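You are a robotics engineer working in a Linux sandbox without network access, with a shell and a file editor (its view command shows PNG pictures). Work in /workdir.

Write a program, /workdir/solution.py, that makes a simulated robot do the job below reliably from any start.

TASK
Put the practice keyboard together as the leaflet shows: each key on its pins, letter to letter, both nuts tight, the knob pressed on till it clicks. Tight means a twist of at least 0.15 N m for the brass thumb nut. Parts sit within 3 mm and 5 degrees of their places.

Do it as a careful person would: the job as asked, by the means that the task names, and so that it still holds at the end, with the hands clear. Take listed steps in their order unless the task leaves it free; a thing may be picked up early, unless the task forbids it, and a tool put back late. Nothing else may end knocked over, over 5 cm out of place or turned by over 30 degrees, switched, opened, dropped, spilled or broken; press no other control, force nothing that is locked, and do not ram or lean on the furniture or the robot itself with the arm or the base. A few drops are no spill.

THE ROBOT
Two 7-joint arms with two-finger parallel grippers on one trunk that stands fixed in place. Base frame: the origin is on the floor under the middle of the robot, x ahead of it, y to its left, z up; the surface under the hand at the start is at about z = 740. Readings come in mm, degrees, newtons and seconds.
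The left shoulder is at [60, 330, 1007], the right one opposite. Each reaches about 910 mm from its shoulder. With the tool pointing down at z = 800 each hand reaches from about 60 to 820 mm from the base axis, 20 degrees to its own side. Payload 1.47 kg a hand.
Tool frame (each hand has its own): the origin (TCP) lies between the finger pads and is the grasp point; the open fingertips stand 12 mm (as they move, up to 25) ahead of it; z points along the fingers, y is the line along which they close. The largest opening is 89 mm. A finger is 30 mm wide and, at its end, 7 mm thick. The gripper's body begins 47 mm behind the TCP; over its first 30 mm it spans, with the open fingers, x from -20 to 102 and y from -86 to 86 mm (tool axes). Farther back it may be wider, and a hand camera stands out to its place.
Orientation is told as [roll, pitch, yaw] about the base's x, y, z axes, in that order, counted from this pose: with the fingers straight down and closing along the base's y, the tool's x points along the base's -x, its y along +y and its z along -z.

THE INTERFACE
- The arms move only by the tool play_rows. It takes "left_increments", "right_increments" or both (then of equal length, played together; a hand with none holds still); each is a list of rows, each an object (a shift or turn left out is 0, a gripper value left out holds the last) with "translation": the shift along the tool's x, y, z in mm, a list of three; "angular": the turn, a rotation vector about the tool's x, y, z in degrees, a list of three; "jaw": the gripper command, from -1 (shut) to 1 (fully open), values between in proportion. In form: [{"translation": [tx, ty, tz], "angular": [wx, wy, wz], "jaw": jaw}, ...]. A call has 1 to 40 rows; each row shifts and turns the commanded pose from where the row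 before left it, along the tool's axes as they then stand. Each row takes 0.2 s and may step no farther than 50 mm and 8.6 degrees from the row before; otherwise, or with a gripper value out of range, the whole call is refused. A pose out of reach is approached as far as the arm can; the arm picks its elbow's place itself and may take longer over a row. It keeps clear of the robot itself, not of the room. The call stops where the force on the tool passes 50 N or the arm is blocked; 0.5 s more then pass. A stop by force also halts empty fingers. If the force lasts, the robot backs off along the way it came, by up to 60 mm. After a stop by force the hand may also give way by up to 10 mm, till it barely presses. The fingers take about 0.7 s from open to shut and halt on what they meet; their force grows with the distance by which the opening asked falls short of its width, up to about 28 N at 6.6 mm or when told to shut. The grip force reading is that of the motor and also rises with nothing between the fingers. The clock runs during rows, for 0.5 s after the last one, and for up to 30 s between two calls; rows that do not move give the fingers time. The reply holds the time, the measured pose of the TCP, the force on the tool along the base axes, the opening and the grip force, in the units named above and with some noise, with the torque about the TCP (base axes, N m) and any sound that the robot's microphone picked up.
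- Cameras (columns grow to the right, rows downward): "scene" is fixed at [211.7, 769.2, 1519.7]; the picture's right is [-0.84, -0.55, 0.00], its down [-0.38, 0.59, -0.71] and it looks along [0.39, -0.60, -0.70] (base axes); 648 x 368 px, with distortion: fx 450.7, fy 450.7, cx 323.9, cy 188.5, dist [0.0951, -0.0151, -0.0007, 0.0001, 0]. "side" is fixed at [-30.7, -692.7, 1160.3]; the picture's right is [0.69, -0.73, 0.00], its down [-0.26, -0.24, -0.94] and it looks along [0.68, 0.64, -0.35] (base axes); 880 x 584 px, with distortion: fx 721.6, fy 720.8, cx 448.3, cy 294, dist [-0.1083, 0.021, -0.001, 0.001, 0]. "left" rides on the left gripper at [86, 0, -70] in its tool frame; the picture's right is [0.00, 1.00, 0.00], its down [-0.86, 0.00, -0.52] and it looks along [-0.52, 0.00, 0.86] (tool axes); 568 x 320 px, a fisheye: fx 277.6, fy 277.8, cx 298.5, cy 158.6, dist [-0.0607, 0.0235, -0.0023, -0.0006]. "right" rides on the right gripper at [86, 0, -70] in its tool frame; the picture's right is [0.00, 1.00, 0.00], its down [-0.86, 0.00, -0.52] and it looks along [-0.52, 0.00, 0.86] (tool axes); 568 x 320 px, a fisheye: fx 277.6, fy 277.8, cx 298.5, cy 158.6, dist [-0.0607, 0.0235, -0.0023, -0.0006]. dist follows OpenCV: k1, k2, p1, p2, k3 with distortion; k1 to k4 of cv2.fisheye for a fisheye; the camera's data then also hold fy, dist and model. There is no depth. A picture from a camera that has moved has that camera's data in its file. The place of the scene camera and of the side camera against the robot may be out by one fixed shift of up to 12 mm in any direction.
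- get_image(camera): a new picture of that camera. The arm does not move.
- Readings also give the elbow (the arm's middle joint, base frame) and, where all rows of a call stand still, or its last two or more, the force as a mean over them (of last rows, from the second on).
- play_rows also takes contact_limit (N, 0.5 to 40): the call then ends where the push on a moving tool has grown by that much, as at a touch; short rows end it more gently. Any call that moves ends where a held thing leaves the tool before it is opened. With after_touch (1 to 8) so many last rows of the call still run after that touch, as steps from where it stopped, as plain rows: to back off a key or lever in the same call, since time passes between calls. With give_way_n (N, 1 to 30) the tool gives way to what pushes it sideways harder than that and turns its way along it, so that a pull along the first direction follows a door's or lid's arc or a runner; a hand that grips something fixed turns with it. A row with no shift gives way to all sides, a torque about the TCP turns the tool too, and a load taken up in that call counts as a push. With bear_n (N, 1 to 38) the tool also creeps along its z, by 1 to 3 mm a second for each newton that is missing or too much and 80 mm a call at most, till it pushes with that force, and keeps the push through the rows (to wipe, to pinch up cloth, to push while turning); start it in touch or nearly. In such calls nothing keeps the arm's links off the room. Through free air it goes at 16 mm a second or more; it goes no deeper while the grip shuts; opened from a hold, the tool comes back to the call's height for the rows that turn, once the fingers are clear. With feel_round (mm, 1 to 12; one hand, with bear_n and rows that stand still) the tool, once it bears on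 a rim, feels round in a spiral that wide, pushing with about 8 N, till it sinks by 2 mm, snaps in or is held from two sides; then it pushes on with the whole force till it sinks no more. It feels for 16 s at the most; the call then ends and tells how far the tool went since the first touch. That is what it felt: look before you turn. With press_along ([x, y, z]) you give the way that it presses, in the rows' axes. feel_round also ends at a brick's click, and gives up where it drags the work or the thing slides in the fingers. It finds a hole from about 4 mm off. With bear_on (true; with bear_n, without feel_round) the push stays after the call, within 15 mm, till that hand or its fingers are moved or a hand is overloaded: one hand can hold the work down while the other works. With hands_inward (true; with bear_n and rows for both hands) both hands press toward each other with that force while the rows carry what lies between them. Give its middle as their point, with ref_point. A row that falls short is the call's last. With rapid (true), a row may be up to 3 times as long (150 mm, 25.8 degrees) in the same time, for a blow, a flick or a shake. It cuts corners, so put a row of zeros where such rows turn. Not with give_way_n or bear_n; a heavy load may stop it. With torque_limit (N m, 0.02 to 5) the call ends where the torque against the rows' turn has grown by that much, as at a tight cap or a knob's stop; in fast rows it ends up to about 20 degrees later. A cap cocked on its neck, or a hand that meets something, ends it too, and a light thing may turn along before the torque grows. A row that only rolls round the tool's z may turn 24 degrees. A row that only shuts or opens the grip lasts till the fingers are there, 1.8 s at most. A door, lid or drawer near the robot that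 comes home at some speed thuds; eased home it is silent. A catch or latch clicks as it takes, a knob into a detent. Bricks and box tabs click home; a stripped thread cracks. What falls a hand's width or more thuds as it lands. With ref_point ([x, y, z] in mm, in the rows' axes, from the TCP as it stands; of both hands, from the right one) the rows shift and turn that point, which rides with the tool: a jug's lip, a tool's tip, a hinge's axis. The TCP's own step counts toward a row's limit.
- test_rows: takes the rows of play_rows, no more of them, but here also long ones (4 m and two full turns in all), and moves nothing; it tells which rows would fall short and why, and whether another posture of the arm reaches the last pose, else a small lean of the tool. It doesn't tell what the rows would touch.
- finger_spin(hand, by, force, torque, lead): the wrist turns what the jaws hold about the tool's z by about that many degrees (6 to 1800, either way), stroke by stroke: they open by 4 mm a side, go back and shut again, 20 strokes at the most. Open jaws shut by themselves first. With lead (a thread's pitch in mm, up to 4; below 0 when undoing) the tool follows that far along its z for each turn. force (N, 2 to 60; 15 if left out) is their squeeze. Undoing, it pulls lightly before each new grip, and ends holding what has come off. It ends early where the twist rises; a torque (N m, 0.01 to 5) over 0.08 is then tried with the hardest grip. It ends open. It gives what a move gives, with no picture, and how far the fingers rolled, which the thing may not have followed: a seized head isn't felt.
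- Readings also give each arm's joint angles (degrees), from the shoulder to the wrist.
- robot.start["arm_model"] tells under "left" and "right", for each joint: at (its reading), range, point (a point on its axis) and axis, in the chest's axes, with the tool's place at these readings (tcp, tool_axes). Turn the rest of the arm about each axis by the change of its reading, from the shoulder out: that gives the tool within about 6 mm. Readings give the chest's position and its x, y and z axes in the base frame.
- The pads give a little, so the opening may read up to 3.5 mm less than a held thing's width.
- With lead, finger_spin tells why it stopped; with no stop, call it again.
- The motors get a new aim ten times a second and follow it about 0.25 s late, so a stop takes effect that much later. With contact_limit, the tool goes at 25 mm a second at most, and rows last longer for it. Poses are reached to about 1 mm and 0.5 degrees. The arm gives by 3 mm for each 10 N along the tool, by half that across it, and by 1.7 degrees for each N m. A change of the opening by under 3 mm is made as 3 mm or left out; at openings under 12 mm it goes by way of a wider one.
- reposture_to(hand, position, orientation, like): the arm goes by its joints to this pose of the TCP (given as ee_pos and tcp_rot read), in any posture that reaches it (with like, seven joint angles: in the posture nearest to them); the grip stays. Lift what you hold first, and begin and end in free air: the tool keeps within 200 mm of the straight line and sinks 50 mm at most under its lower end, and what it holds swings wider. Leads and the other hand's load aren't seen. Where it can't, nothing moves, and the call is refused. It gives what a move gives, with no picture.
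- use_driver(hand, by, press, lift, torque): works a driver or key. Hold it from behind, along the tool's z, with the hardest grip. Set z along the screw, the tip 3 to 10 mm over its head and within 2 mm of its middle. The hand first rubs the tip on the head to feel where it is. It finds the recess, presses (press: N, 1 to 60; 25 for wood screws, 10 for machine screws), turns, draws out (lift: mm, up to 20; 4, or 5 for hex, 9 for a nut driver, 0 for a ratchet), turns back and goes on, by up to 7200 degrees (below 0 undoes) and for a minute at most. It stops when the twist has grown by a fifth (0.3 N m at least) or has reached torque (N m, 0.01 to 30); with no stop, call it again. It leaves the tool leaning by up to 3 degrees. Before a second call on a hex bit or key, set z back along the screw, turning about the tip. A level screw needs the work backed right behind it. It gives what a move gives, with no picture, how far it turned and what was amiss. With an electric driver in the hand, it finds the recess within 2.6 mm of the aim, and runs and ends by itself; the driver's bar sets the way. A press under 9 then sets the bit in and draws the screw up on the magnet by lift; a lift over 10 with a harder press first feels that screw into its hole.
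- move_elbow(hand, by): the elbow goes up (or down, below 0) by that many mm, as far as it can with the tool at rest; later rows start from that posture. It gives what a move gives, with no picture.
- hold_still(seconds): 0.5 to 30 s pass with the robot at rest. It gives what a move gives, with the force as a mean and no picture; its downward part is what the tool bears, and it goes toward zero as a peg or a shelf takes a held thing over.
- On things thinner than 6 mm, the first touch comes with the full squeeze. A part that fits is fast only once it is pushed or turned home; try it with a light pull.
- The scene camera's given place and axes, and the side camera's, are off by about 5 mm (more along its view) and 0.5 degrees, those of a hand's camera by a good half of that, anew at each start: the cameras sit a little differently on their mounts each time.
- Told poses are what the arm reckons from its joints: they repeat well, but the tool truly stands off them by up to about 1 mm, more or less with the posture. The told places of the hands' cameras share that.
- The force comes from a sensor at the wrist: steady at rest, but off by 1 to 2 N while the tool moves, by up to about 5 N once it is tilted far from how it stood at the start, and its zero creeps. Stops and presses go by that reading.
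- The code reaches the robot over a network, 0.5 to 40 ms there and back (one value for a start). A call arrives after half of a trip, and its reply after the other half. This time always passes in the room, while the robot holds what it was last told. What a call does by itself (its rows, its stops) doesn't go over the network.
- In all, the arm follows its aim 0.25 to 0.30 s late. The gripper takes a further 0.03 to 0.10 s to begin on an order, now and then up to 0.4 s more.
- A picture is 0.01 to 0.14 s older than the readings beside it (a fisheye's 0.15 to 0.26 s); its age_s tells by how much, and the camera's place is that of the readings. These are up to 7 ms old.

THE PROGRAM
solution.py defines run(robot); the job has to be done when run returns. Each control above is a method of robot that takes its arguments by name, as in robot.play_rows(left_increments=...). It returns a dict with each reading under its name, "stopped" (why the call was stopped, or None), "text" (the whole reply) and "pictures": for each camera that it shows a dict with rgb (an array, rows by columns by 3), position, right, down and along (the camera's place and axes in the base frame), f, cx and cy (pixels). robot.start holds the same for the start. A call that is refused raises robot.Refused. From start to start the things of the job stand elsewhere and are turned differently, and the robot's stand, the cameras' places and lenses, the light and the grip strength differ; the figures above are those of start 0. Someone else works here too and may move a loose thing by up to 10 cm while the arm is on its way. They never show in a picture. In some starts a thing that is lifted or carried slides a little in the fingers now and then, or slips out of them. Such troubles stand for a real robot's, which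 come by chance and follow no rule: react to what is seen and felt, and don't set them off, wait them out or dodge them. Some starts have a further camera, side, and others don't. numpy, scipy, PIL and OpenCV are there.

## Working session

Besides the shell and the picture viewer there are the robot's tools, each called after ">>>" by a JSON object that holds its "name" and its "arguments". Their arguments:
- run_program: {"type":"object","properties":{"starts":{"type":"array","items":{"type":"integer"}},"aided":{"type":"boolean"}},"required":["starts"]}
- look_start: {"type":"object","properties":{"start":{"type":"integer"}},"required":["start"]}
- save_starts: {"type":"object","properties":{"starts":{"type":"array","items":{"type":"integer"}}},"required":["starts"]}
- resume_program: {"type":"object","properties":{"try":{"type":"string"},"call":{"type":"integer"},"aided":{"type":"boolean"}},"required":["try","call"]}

Start 0 reads:
time: 0.0
left_ee_pos: [432.9, 163.6, 1066.4]
left_tcp_rot: [0.0, 0.0, -0.1]
left_ft_force: [0.0, 0.0, 0.0]
left_moment: [0.0, 0.0, 0.0]
left_gripper_width: 88.9
left_finger_force: 0.0
left_joint angles: [39.7, -14.2, -13.7, 115.0, -3.4, 78.9, -153.0]
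left_elbow: [51.0, 354.1, 1304.0]
right_ee_pos: [429.7, -171.3, 1001.6]
right_tcp_rot: [0.0, 0.0, 0.0]
right_ft_force: [0.0, 0.0, 0.0]
right_moment: [0.0, 0.0, 0.0]
right_gripper_width: 88.9
right_finger_force: 0.1
right_joint angles: [82.5, -24.2, -51.4, 125.2, -19.8, 71.5, -139.8]
right_elbow: [89.3, -425.2, 1288.1]
chest position: [0.0, 0.1, 1007.0]
chest axes: [[1.0, -0.0004, 0.0], [0.0004, 1.0, 0.0], [0.0, 0.0, 1.0]]
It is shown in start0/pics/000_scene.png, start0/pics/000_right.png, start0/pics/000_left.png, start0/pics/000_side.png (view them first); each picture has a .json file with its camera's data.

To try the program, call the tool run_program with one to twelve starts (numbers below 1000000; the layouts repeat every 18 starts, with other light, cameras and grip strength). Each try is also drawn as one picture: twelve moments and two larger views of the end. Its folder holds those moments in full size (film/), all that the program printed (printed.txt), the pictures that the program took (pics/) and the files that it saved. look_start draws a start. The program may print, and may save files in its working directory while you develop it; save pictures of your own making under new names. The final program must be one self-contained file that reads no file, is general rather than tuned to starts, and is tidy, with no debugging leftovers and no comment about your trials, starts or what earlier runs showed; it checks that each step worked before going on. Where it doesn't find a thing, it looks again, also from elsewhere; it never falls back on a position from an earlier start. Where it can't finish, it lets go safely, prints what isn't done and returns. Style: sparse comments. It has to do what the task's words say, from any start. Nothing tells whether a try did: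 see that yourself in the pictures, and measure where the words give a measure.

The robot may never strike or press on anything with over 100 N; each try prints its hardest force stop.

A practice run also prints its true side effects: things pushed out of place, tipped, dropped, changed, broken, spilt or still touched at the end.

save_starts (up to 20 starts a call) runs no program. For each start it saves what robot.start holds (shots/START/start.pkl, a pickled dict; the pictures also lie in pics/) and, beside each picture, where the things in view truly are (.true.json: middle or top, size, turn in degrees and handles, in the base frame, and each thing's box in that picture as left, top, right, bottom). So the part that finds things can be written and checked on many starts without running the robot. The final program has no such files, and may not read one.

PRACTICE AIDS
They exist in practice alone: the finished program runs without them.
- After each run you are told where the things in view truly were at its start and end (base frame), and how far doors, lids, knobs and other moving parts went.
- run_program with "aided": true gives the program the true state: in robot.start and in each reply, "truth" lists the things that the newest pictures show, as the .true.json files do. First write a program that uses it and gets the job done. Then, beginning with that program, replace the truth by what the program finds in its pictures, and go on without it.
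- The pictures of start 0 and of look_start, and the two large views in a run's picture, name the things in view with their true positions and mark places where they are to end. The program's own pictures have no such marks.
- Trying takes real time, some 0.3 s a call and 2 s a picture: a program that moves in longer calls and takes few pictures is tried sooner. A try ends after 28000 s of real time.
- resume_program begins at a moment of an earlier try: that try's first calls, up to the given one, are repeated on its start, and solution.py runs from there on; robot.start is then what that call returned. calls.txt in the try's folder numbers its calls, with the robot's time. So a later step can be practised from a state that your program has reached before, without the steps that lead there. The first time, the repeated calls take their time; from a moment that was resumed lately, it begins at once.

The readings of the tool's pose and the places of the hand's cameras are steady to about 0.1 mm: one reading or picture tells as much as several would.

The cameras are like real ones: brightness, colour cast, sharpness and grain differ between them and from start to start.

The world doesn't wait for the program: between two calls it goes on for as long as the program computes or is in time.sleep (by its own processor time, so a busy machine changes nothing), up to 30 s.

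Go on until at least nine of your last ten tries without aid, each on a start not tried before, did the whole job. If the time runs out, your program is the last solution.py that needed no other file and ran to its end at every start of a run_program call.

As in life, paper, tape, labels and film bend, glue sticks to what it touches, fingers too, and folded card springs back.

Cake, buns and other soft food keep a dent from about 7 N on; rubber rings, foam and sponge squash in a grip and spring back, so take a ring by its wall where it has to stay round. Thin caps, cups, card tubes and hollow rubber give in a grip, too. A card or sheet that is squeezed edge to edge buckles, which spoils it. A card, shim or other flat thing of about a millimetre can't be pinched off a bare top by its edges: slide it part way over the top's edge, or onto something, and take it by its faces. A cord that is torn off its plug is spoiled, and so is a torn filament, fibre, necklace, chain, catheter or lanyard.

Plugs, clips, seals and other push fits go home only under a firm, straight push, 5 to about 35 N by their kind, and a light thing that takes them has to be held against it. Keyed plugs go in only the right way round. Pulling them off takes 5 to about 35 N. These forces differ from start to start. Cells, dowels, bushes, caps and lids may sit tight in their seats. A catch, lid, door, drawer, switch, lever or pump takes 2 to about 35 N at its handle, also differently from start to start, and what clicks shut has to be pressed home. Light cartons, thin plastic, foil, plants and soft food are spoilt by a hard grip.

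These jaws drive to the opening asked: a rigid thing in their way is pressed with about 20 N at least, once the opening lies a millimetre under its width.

```bash
cd /workdir; ls -laR . | head -60; cat start0/pics/*.json; nproc; free -g; python3 -c "import cv2, numpy, scipy; print(cv2.__version__, numpy.__version__, scipy.__version__)"
```

```text
.:
total 16
drwxr-xr-x  4 agent agent 4096 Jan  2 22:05 .
drwxr-xr-x 22 root  root  4096 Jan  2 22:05 ..
drwxr-xr-x  2 agent agent 4096 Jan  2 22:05 pics
drwxr-xr-x  3 agent agent 4096 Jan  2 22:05 start0

./pics:
total 8
drwxr-xr-x 2 agent agent 4096 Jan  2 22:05 .
drwxr-xr-x 4 agent agent 4096 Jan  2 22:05 ..

./start0:
total 12
drwxr-xr-x 3 agent agent 4096 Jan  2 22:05 .
drwxr-xr-x 4 agent agent 4096 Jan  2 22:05 ..
drwxr-xr-x 2 agent agent 4096 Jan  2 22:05 pics

./start0/pics:
total 1680
drwxr-xr-x 2 agent agent   4096 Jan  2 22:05 .
drwxr-xr-x 3 agent agent   4096 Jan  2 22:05 ..
-rw-r--r-- 1 agent agent    271 Jan  1  1970 000_left.json
-rw-r--r-- 1 agent agent 291082 Jan  1  1970 000_left.png
-rw-r--r-- 1 agent agent    271 Jan  1  1970 000_right.json
-rw-r--r-- 1 agent agent 277824 Jan  1  1970 000_right.png
-rw-r--r-- 1 agent agent    276 Jan  1  1970 000_scene.json
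-rw-r--r-- 1 agent agent 359472 Jan  1  1970 000_scene.png
-rw-r--r-- 1 agent agent    273 Jan  1  1970 000_side.json
-rw-r--r-- 1 agent agent 758698 Jan  1  1970 000_side.png
{"position": [346.0, 163.7, 1136.1], "right": [0.0002, 1.0, 0.0004], "down": [0.8558, -0.0003, 0.5173], "along": [0.5173, 0.0003, -0.8558], "f": 277.6, "cx": 298.5, "cy": 158.6, "fy": 277.8, "dist": [-0.0607, 0.0235, -0.0023, -0.0006], "model": "fisheye", "age_s": 0.221}{"position": [343.8, -170.2, 1072.0], "right": [0.0002, 1.0, -0.0], "down": [0.8555, -0.0002, 0.5179], "along": [0.5179, -0.0002, -0.8555], "f": 277.6, "cx": 298.5, "cy": 158.6, "fy": 277.8, "dist": [-0.0607, 0.0235, -0.0023, -0.0006], "model": "fisheye", "age_s": 0.176}{"position": [211.7, 769.2, 1519.7], "right": [-0.8384, -0.5451, 0.0], "down": [-0.3813, 0.5865, -0.7146], "along": [0.3895, -0.5991, -0.6995], "f": 450.7, "cx": 323.9, "cy": 188.5, "fy": 450.7, "dist": [0.0951, -0.0151, -0.0007, 0.0001, 0], "model": "radial", "age_s": 0.083}{"position": [-30.7, -692.7, 1160.3], "right": [0.6854, -0.7282, 0.0], "down": [-0.2572, -0.2421, -0.9355], "along": [0.6812, 0.6412, -0.3533], "f": 721.6, "cx": 448.3, "cy": 294.0, "fy": 720.8, "dist": [-0.1083, 0.021, -0.001, 0.001, 0], "model": "radial", "age_s": 0.055}2
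               total        used        free      shared  buff/cache   available
Mem:               3           0           3           0           0           3
Swap:              0           0           0
4.12.0 2.3.5 1.16.1
```

View /workdir/start0/pics/000_scene.png

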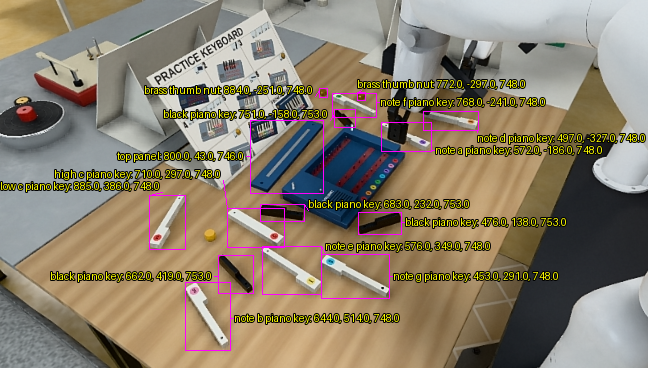

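View /workdir/start0/pics/000_right.png

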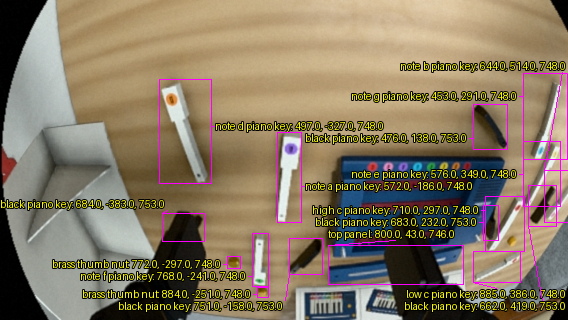

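View /workdir/start0/pics/000_left.png

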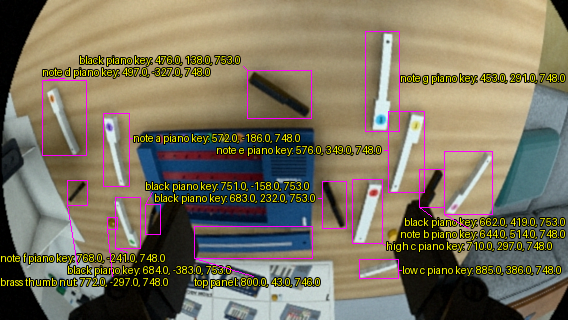

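View /workdir/start0/pics/000_side.png

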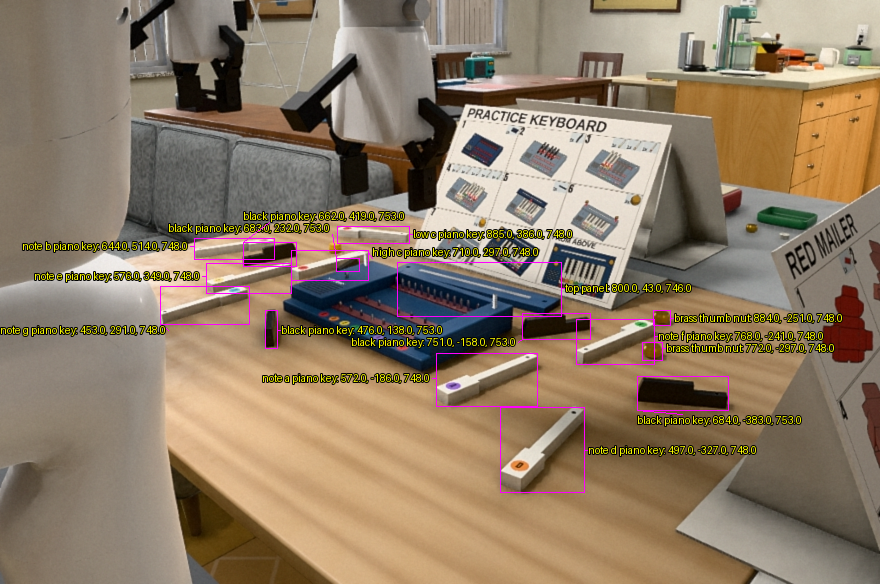

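>>> {"name": "save_starts", "arguments": {"starts": [0,1,2,3,4,5,6,7,8,9,10,11,12,13,14,15,16,17]}}

```text
shots/0: start.pkl, pics/000_scene.true.json, pics/000_right.true.json, pics/000_left.true.json, pics/000_side.true.json
shots/1: start.pkl, pics/000_scene.true.json, pics/000_right.true.json, pics/000_left.true.json, pics/000_side.true.json
shots/2: start.pkl, pics/000_scene.true.json, pics/000_right.true.json, pics/000_left.true.json, pics/000_side.true.json
shots/3: start.pkl, pics/000_scene.true.json, pics/000_right.true.json, pics/000_left.true.json, pics/000_side.true.json
shots/4: start.pkl, pics/000_scene.true.json, pics/000_right.true.json, pics/000_left.true.json, pics/000_side.true.json
shots/5: start.pkl, pics/000_scene.true.json, pics/000_right.true.json, pics/000_left.true.json, pics/000_side.true.json
shots/6: start.pkl, pics/000_scene.true.json, pics/000_right.true.json, pics/000_left.true.json, pics/000_side.true.json
shots/7: start.pkl, pics/000_scene.true.json, pics/000_right.true.json, pics/000_left.true.json, pics/000_side.true.json
shots/8: start.pkl, pics/000_scene.true.json, pics/000_right.true.json, pics/000_left.true.json, pics/000_side.true.json
shots/9: start.pkl, pics/000_scene.true.json, pics/000_right.true.json, pics/000_left.true.json, pics/000_side.true.json
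shots/10: start.pkl, pics/000_scene.true.json, pics/000_right.true.json, pics/000_left.true.json, pics/000_side.true.json
shots/11: start.pkl, pics/000_scene.true.json, pics/000_right.true.json, pics/000_left.true.json, pics/000_side.true.json
shots/12: start.pkl, pics/000_scene.true.json, pics/000_right.true.json, pics/000_left.true.json, pics/000_side.true.json
shots/13: start.pkl, pics/000_scene.true.json, pics/000_right.true.json, pics/000_left.true.json, pics/000_side.true.json
shots/14: start.pkl, pics/000_scene.true.json, pics/000_right.true.json, pics/000_left.true.json, pics/000_side.true.json
shots/15: start.pkl, pics/000_scene.true.json, pics/000_right.true.json, pics/000_left.true.json, pics/000_side.true.json
shots/16: start.pkl, pics/000_scene.true.json, pics/000_right.true.json, pics/000_left.true.json, pics/000_side.true.json
shots/17: start.pkl, pics/000_scene.true.json, pics/000_right.true.json, pics/000_left.true.json, pics/000_side.true.json
```

```bash
cd /workdir; ls shots/0 shots/0/pics; cat shots/0/pics/000_scene.true.json; echo; python3 -c "
import pickle
d=pickle.load(open('shots/0/start.pkl','rb'))
for k,v in d.items():
    if k=='pictures':
        for c,p in v.items(): print(c,{a:(b if a!='rgb' else b.shape) for a,b in p.items()})
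    else: print(k,':',v)
"
```

```text
shots/0:
pics
start.pkl

shots/0/pics:
000_left.json
000_left.png
000_left.true.json
000_right.json
000_right.png
000_right.true.json
000_scene.json
000_scene.png
000_scene.true.json
000_side.json
000_side.png
000_side.true.json
{"time_s": 0.0, "things": [{"name": "low c piano key", "centre": [885.0, 386.0, 748.0], "size": [23.0, 150.0, 16.0], "yaw": -158.0, "tilt": 0, "foot_top_z": [740.0, 756.0], "box": [149, 195, 185, 249]}, {"name": "black piano key", "centre": [683.0, 232.0, 753.0], "size": [12.0, 101.0, 27.0], "yaw": 113.0, "tilt": 0, "foot_top_z": [740.0, 767.0], "box": [260, 204, 304, 221]}, {"name": "note d piano key", "centre": [497.0, -327.0, 748.0], "size": [23.0, 150.0, 16.0], "yaw": -81.0, "tilt": 0, "foot_top_z": [740.0, 756.0], "box": [423, 111, 478, 130]}, {"name": "black piano key", "centre": [476.0, 138.0, 753.0], "size": [12.0, 101.0, 27.0], "yaw": -36.0, "tilt": 0, "foot_top_z": [740.0, 767.0], "box": [358, 212, 401, 234]}, {"name": "note e piano key", "centre": [576.0, 349.0, 748.0], "size": [23.0, 150.0, 16.0], "yaw": -94.0, "tilt": 0, "foot_top_z": [740.0, 756.0], "box": [262, 246, 321, 294]}, {"name": "note f piano key", "centre": [768.0, -241.0, 748.0], "size": [22.0, 150.0, 16.0], "yaw": 82.0, "tilt": 0, "foot_top_z": [740.0, 756.0], "box": [332, 93, 376, 117]}, {"name": "black piano key", "centre": [684.0, -383.0, 753.0], "size": [12.0, 101.0, 27.0], "yaw": -149.0, "tilt": 0, "foot_top_z": [740.0, 767.0]}, {"name": "note g piano key", "centre": [453.0, 291.0, 748.0], "size": [23.0, 150.0, 16.0], "yaw": 90.0, "tilt": 0, "foot_top_z": [740.0, 756.0], "box": [321, 254, 389, 298]}, {"name": "black piano key", "centre": [662.0, 419.0, 753.0], "size": [12.0, 101.0, 27.0], "yaw": 77.0, "tilt": 0, "foot_top_z":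 [740.0, 767.0], "box": [218, 255, 253, 293]}, {"name": "note a piano key", "centre": [572.0, -186.0, 748.0], "size": [22.0, 150.0, 16.0], "yaw": -97.0, "tilt": 0, "foot_top_z": [740.0, 756.0], "box": [381, 122, 431, 151]}, {"name": "black piano key", "centre": [751.0, -158.0, 753.0], "size": [12.0, 101.0, 27.0], "yaw": -119.0, "tilt": 0, "foot_top_z": [740.0, 767.0], "box": [334, 109, 355, 127]}, {"name": "note b piano key", "centre": [644.0, 514.0, 748.0], "size": [22.0, 150.0, 16.0], "yaw": 71.0, "tilt": 0, "foot_top_z": [740.0, 756.0], "box": [185, 282, 230, 350]}, {"name": "high c piano key", "centre": [710.0, 297.0, 748.0], "size": [22.0, 150.0, 16.0], "yaw": -93.0, "tilt": 0, "foot_top_z": [740.0, 756.0], "box": [227, 208, 284, 247]}, {"name": "top panel", "centre": [800.0, 43.0, 746.0], "size": [300.0, 50.0, 12.0], "yaw": -84.0, "tilt": 0, "foot_top_z": [740.0, 752.0], "box": [250, 120, 323, 193]}, {"name": "brass thumb nut", "centre": [884.0, -251.0, 748.0], "size": [24.0, 24.0, 16.0], "yaw": 121.0, "tilt": 0, "foot_top_z": [740.0, 756.0], "box": [319, 88, 327, 97]}, {"name": "brass thumb nut", "centre": [772.0, -297.0, 748.0], "size": [24.0, 24.0, 16.0], "yaw": 18.0, "tilt": 0, "foot_top_z": [740.0, 756.0], "box": [357, 92, 365, 100]}]}
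stopped : None
text : time: 0.0
left_ee_pos: [432.9, 163.6, 1066.4]
left_tcp_rot: [0.0, 0.0, -0.1]
left_ft_force: [0.0, 0.0, 0.0]
left_moment: [0.0, 0.0, 0.0]
left_gripper_width: 88.9
left_finger_force: 0.0
left_joint angles: [39.7, -14.2, -13.7, 115.0, -3.4, 78.9, -153.0]
left_elbow: [51.0, 354.1, 1304.0]
right_ee_pos: [429.7, -171.3, 1001.6]
right_tcp_rot: [0.0, 0.0, 0.0]
right_ft_force: [0.0, 0.0, 0.0]
right_moment: [0.0, 0.0, 0.0]
right_gripper_width: 88.9
right_finger_force: 0.1
right_joint angles: [82.5, -24.2, -51.4, 125.2, -19.8, 71.5, -139.8]
right_elbow: [89.3, -425.2, 1288.1]
chest position: [0.0, 0.1, 1007.0]
chest axes: [[1.0, -0.0004, 0.0], [0.0004, 1.0, 0.0], [0.0, 0.0, 1.0]]
time : 0.0
left_ee_pos : [432.9, 163.6, 1066.4]
left_tcp_rot : [0.0, 0.0, -0.1]
left_ft_force : [0.0, 0.0, 0.0]
left_moment : [0.0, 0.0, 0.0]
left_gripper_width : 88.9
left_finger_force : 0.0
left_joint angles : [39.7, -14.2, -13.7, 115.0, -3.4, 78.9, -153.0]
left_elbow : [51.0, 354.1, 1304.0]
right_ee_pos : [429.7, -171.3, 1001.6]
right_tcp_rot : [0.0, 0.0, 0.0]
right_ft_force : [0.0, 0.0, 0.0]
right_moment : [0.0, 0.0, 0.0]
right_gripper_width : 88.9
right_finger_force : 0.1
right_joint angles : [82.5, -24.2, -51.4, 125.2, -19.8, 71.5, -139.8]
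right_elbow : [89.3, -425.2, 1288.1]
chest position : [0.0, 0.1, 1007.0]
chest axes : [[1.0, -0.0004, 0.0], [0.0004, 1.0, 0.0], [0.0, 0.0, 1.0]]
scene {'position': array([ 211.7,  769.2, 1519.7]), 'right': array([-0.8384, -0.5451,  0.    ]), 'down': array([-0.3813,  0.5865, -0.7146]), 'along': array([ 0.3895, -0.5991, -0.6995]), 'f': 450.7, 'cx': 323.9, 'cy': 188.5, 'fy': 450.7, 'dist': array([ 0.0951, -0.0151, -0.0007,  0.0001,  0.    ]), 'model': 'radial', 'age_s': 0.083, 'rgb': (368, 648, 3)}
right {'position': array([ 343.8, -170.2, 1072. ]), 'right': array([ 2.e-04,  1.e+00, -0.e+00]), 'down': array([ 8.555e-01, -2.000e-04,  5.179e-01]), 'along': array([ 5.179e-01, -2.000e-04, -8.555e-01]), 'f': 277.6, 'cx': 298.5, 'cy': 158.6, 'fy': 277.8, 'dist': array([-0.0607,  0.0235, -0.0023, -0.0006]), 'model': 'fisheye', 'age_s': 0.176, 'rgb': (320, 568, 3)}
left {'position': array([ 346. ,  163.7, 1136.1]), 'right': array([2.e-04, 1.e+00, 4.e-04]), 'down': array([ 8.558e-01, -3.000e-04,  5.173e-01]), 'along': array([ 5.173e-01,  3.000e-04, -8.558e-01]), 'f': 277.6, 'cx': 298.5, 'cy': 158.6, 'fy': 277.8, 'dist': array([-0.0607,  0.0235, -0.0023, -0.0006]), 'model': 'fisheye', 'age_s': 0.221, 'rgb': (320, 568, 3)}
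side {'position': array([ -30.7, -692.7, 1160.3]), 'right': array([ 0.6854, -0.7282,  0.    ]), 'down': array([-0.2572, -0.2421, -0.9355]), 'along': array([ 0.6812,  0.6412, -0.3533]), 'f': 721.6, 'cx': 448.3, 'cy': 294.0, 'fy': 720.8, 'dist': array([-0.1083,  0.021 , -0.001 ,  0.001 ,  0.    ]), 'model': 'radial', 'age_s': 0.055, 'rgb': (584, 880, 3)}
arm_model : {'left': {'at': [39.7, -14.22, -13.69, 115.0, -3.4, 78.88, -152.96], 'range': [[-175.0, 175.0], [-116.0, 118.0], [-175.0, 175.0], [-3.0, 181.0], [-175.0, 175.0], [-95.0, 178.0], [-175.0, 175.0]], 'point': [[60.0, 330.0, 0.0], [60.0, 330.0, 0.0], [4.6, 376.0, 284.0], [50.6, 354.0, 296.6], [365.2, 198.3, 306.3], [365.2, 198.3, 306.3], [432.9, 163.7, 209.2]], 'axis': [[0.0, 0.0, -1.0], [0.6388, 0.7694, 0.0], [0.189, -0.157, -0.9693], [0.4441, 0.8941, -0.0582], [-0.8737, 0.4465, 0.1932], [0.4551, 0.8904, 0.0], [0.0003, -0.0002, 1.0]], 'slides': [False, False, False, False, False, False, False], 'tcp': [432.8, 163.8, 59.4], 'tool_axes': [[-1.0, 0.0006, 0.0003], [0.0006, 1.0, 0.0002], [-0.0003, 0.0002, -1.0]]}, 'right': {'at': [82.54, -24.19, -51.44, 125.19, -19.76, 71.52, -139.79], 'range': [[-175.0, 175.0], [-116.0, 118.0], [-175.0, 175.0], [-3.0, 181.0], [-175.0, 175.0], [-95.0, 178.0], [-175.0, 175.0]], 'point': [[60.0, -330.0, 0.0], [60.0, -330.0, 0.0], [44.4, -449.0, 267.3], [89.0, -424.8, 280.7], [371.7, -220.2, 241.3], [371.7, -220.2, 241.3], [429.8, -171.2, 144.3]], 'axis': [[0.0, 0.0, 1.0], [-0.9915, 0.1298, 0.0], [-0.0532, -0.4063, 0.9122], [-0.5255, 0.7882, 0.3204], [0.7246, 0.612, -0.317], [-0.6453, 0.7639, -0.0004], [0.0003, -0.0002, -1.0]], 'slides': [False, False, False, False, False, False, False], 'tcp': [429.9, -171.3, -5.5], 'tool_axes': [[-1.0, 0.0003, -0.0003], [0.0003, 1.0, -0.0002], [0.0003, -0.0002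, -1.0]]}}
```

```bash
cd /workdir; python3 -c "
from PIL import Image
im=Image.open('shots/0/pics/000_side.png'); im.crop((400,90,700,320)).resize((1500,1150),Image.LANCZOS).save('/tmp/a.png')
im=Image.open('shots/0/pics/000_side.png'); im.crop((260,230,700,500)).resize((1540,945),Image.LANCZOS).save('/tmp/b.png')
"
```

```text
(no output)
```

View /tmp/a.png

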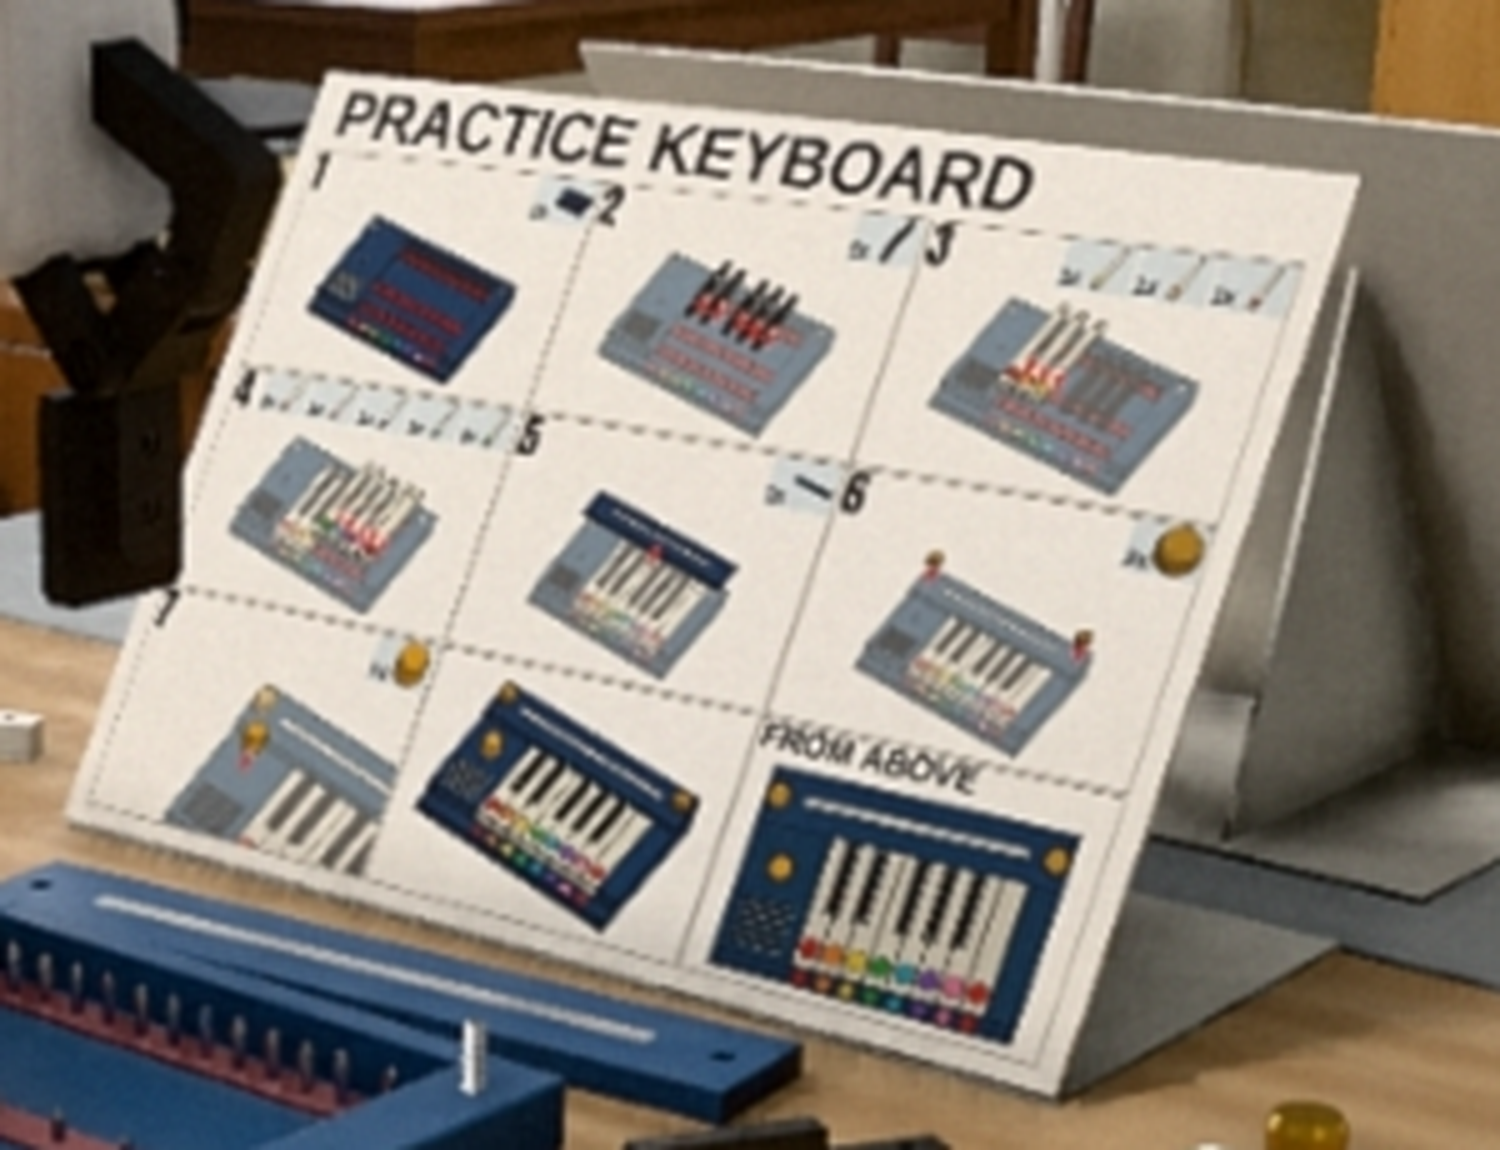

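View /tmp/b.png

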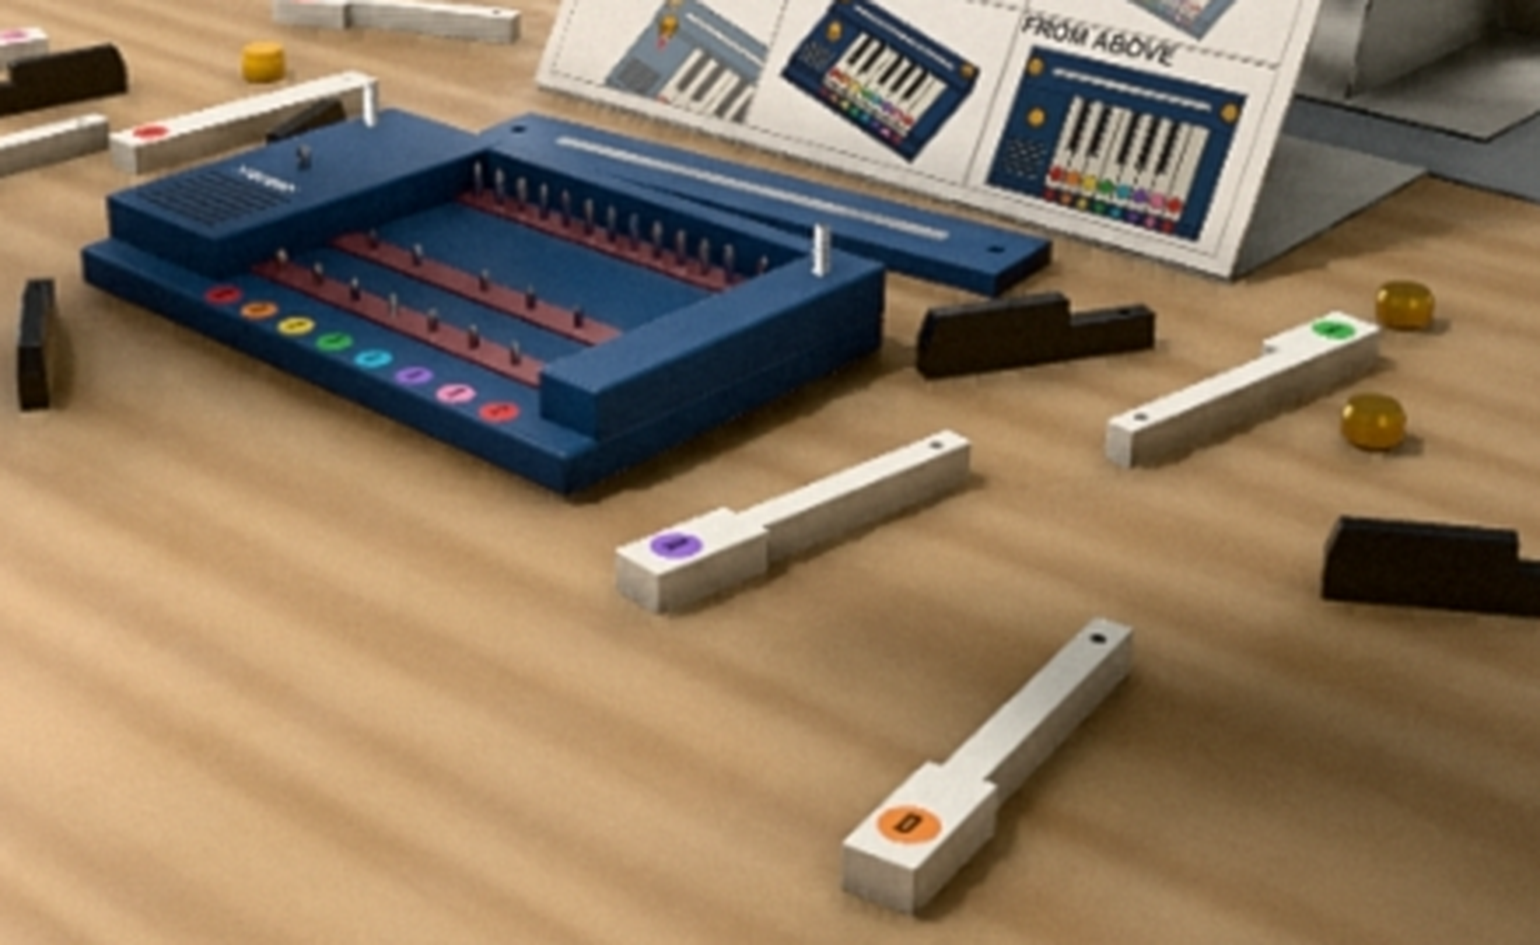

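```bash
cd /workdir; python3 -c "
from PIL import Image
import numpy as np
for part in range(3):
    W=Image.new('RGB',(648*2,368*3))
    for i in range(6):
        s=part*6+i
        im=Image.open(f'shots/{s}/pics/000_scene.png'); print(s, im.size)
        W.paste(im,((i%2)*648,(i//2)*368))
    W.save(f'/tmp/sc{part}.png')
import pickle,json,glob
for s in range(18):
    d=pickle.load(open(f'shots/{s}/start.pkl','rb'))
    print(s,d['left_ee_pos'],d['left_tcp_rot'],d['right_ee_pos'],d['right_tcp_rot'],d['chest position'],'side' in d, d['scene']['position'], d['left']['f'],d['left']['cx'],d['left']['cy'],d['left']['rgb'].shape, d['left']['dist'])
"
```

```text
0 (648, 368)
1 (648, 368)
2 (648, 368)
3 (648, 368)
4 (648, 368)
5 (648, 368)
6 (648, 368)
7 (648, 368)
8 (648, 368)
9 (648, 368)
10 (648, 368)
11 (648, 368)
12 (648, 368)
13 (648, 368)
14 (648, 368)
15 (648, 368)
16 (648, 368)
17 (648, 368)Traceback (most recent call last):
  File "<string>", line 14, in <module>
    print(s,d['left_ee_pos'],d['left_tcp_rot'],d['right_ee_pos'],d['right_tcp_rot'],d['chest position'],'side' in d, d['scene']['position'], d['left']['f'],d['left']['cx'],d['left']['cy'],d['left']['rgb'].shape, d['left']['dist'])
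                                                                                                                     ~^^^^^^^^^
KeyError: 'scene'
```

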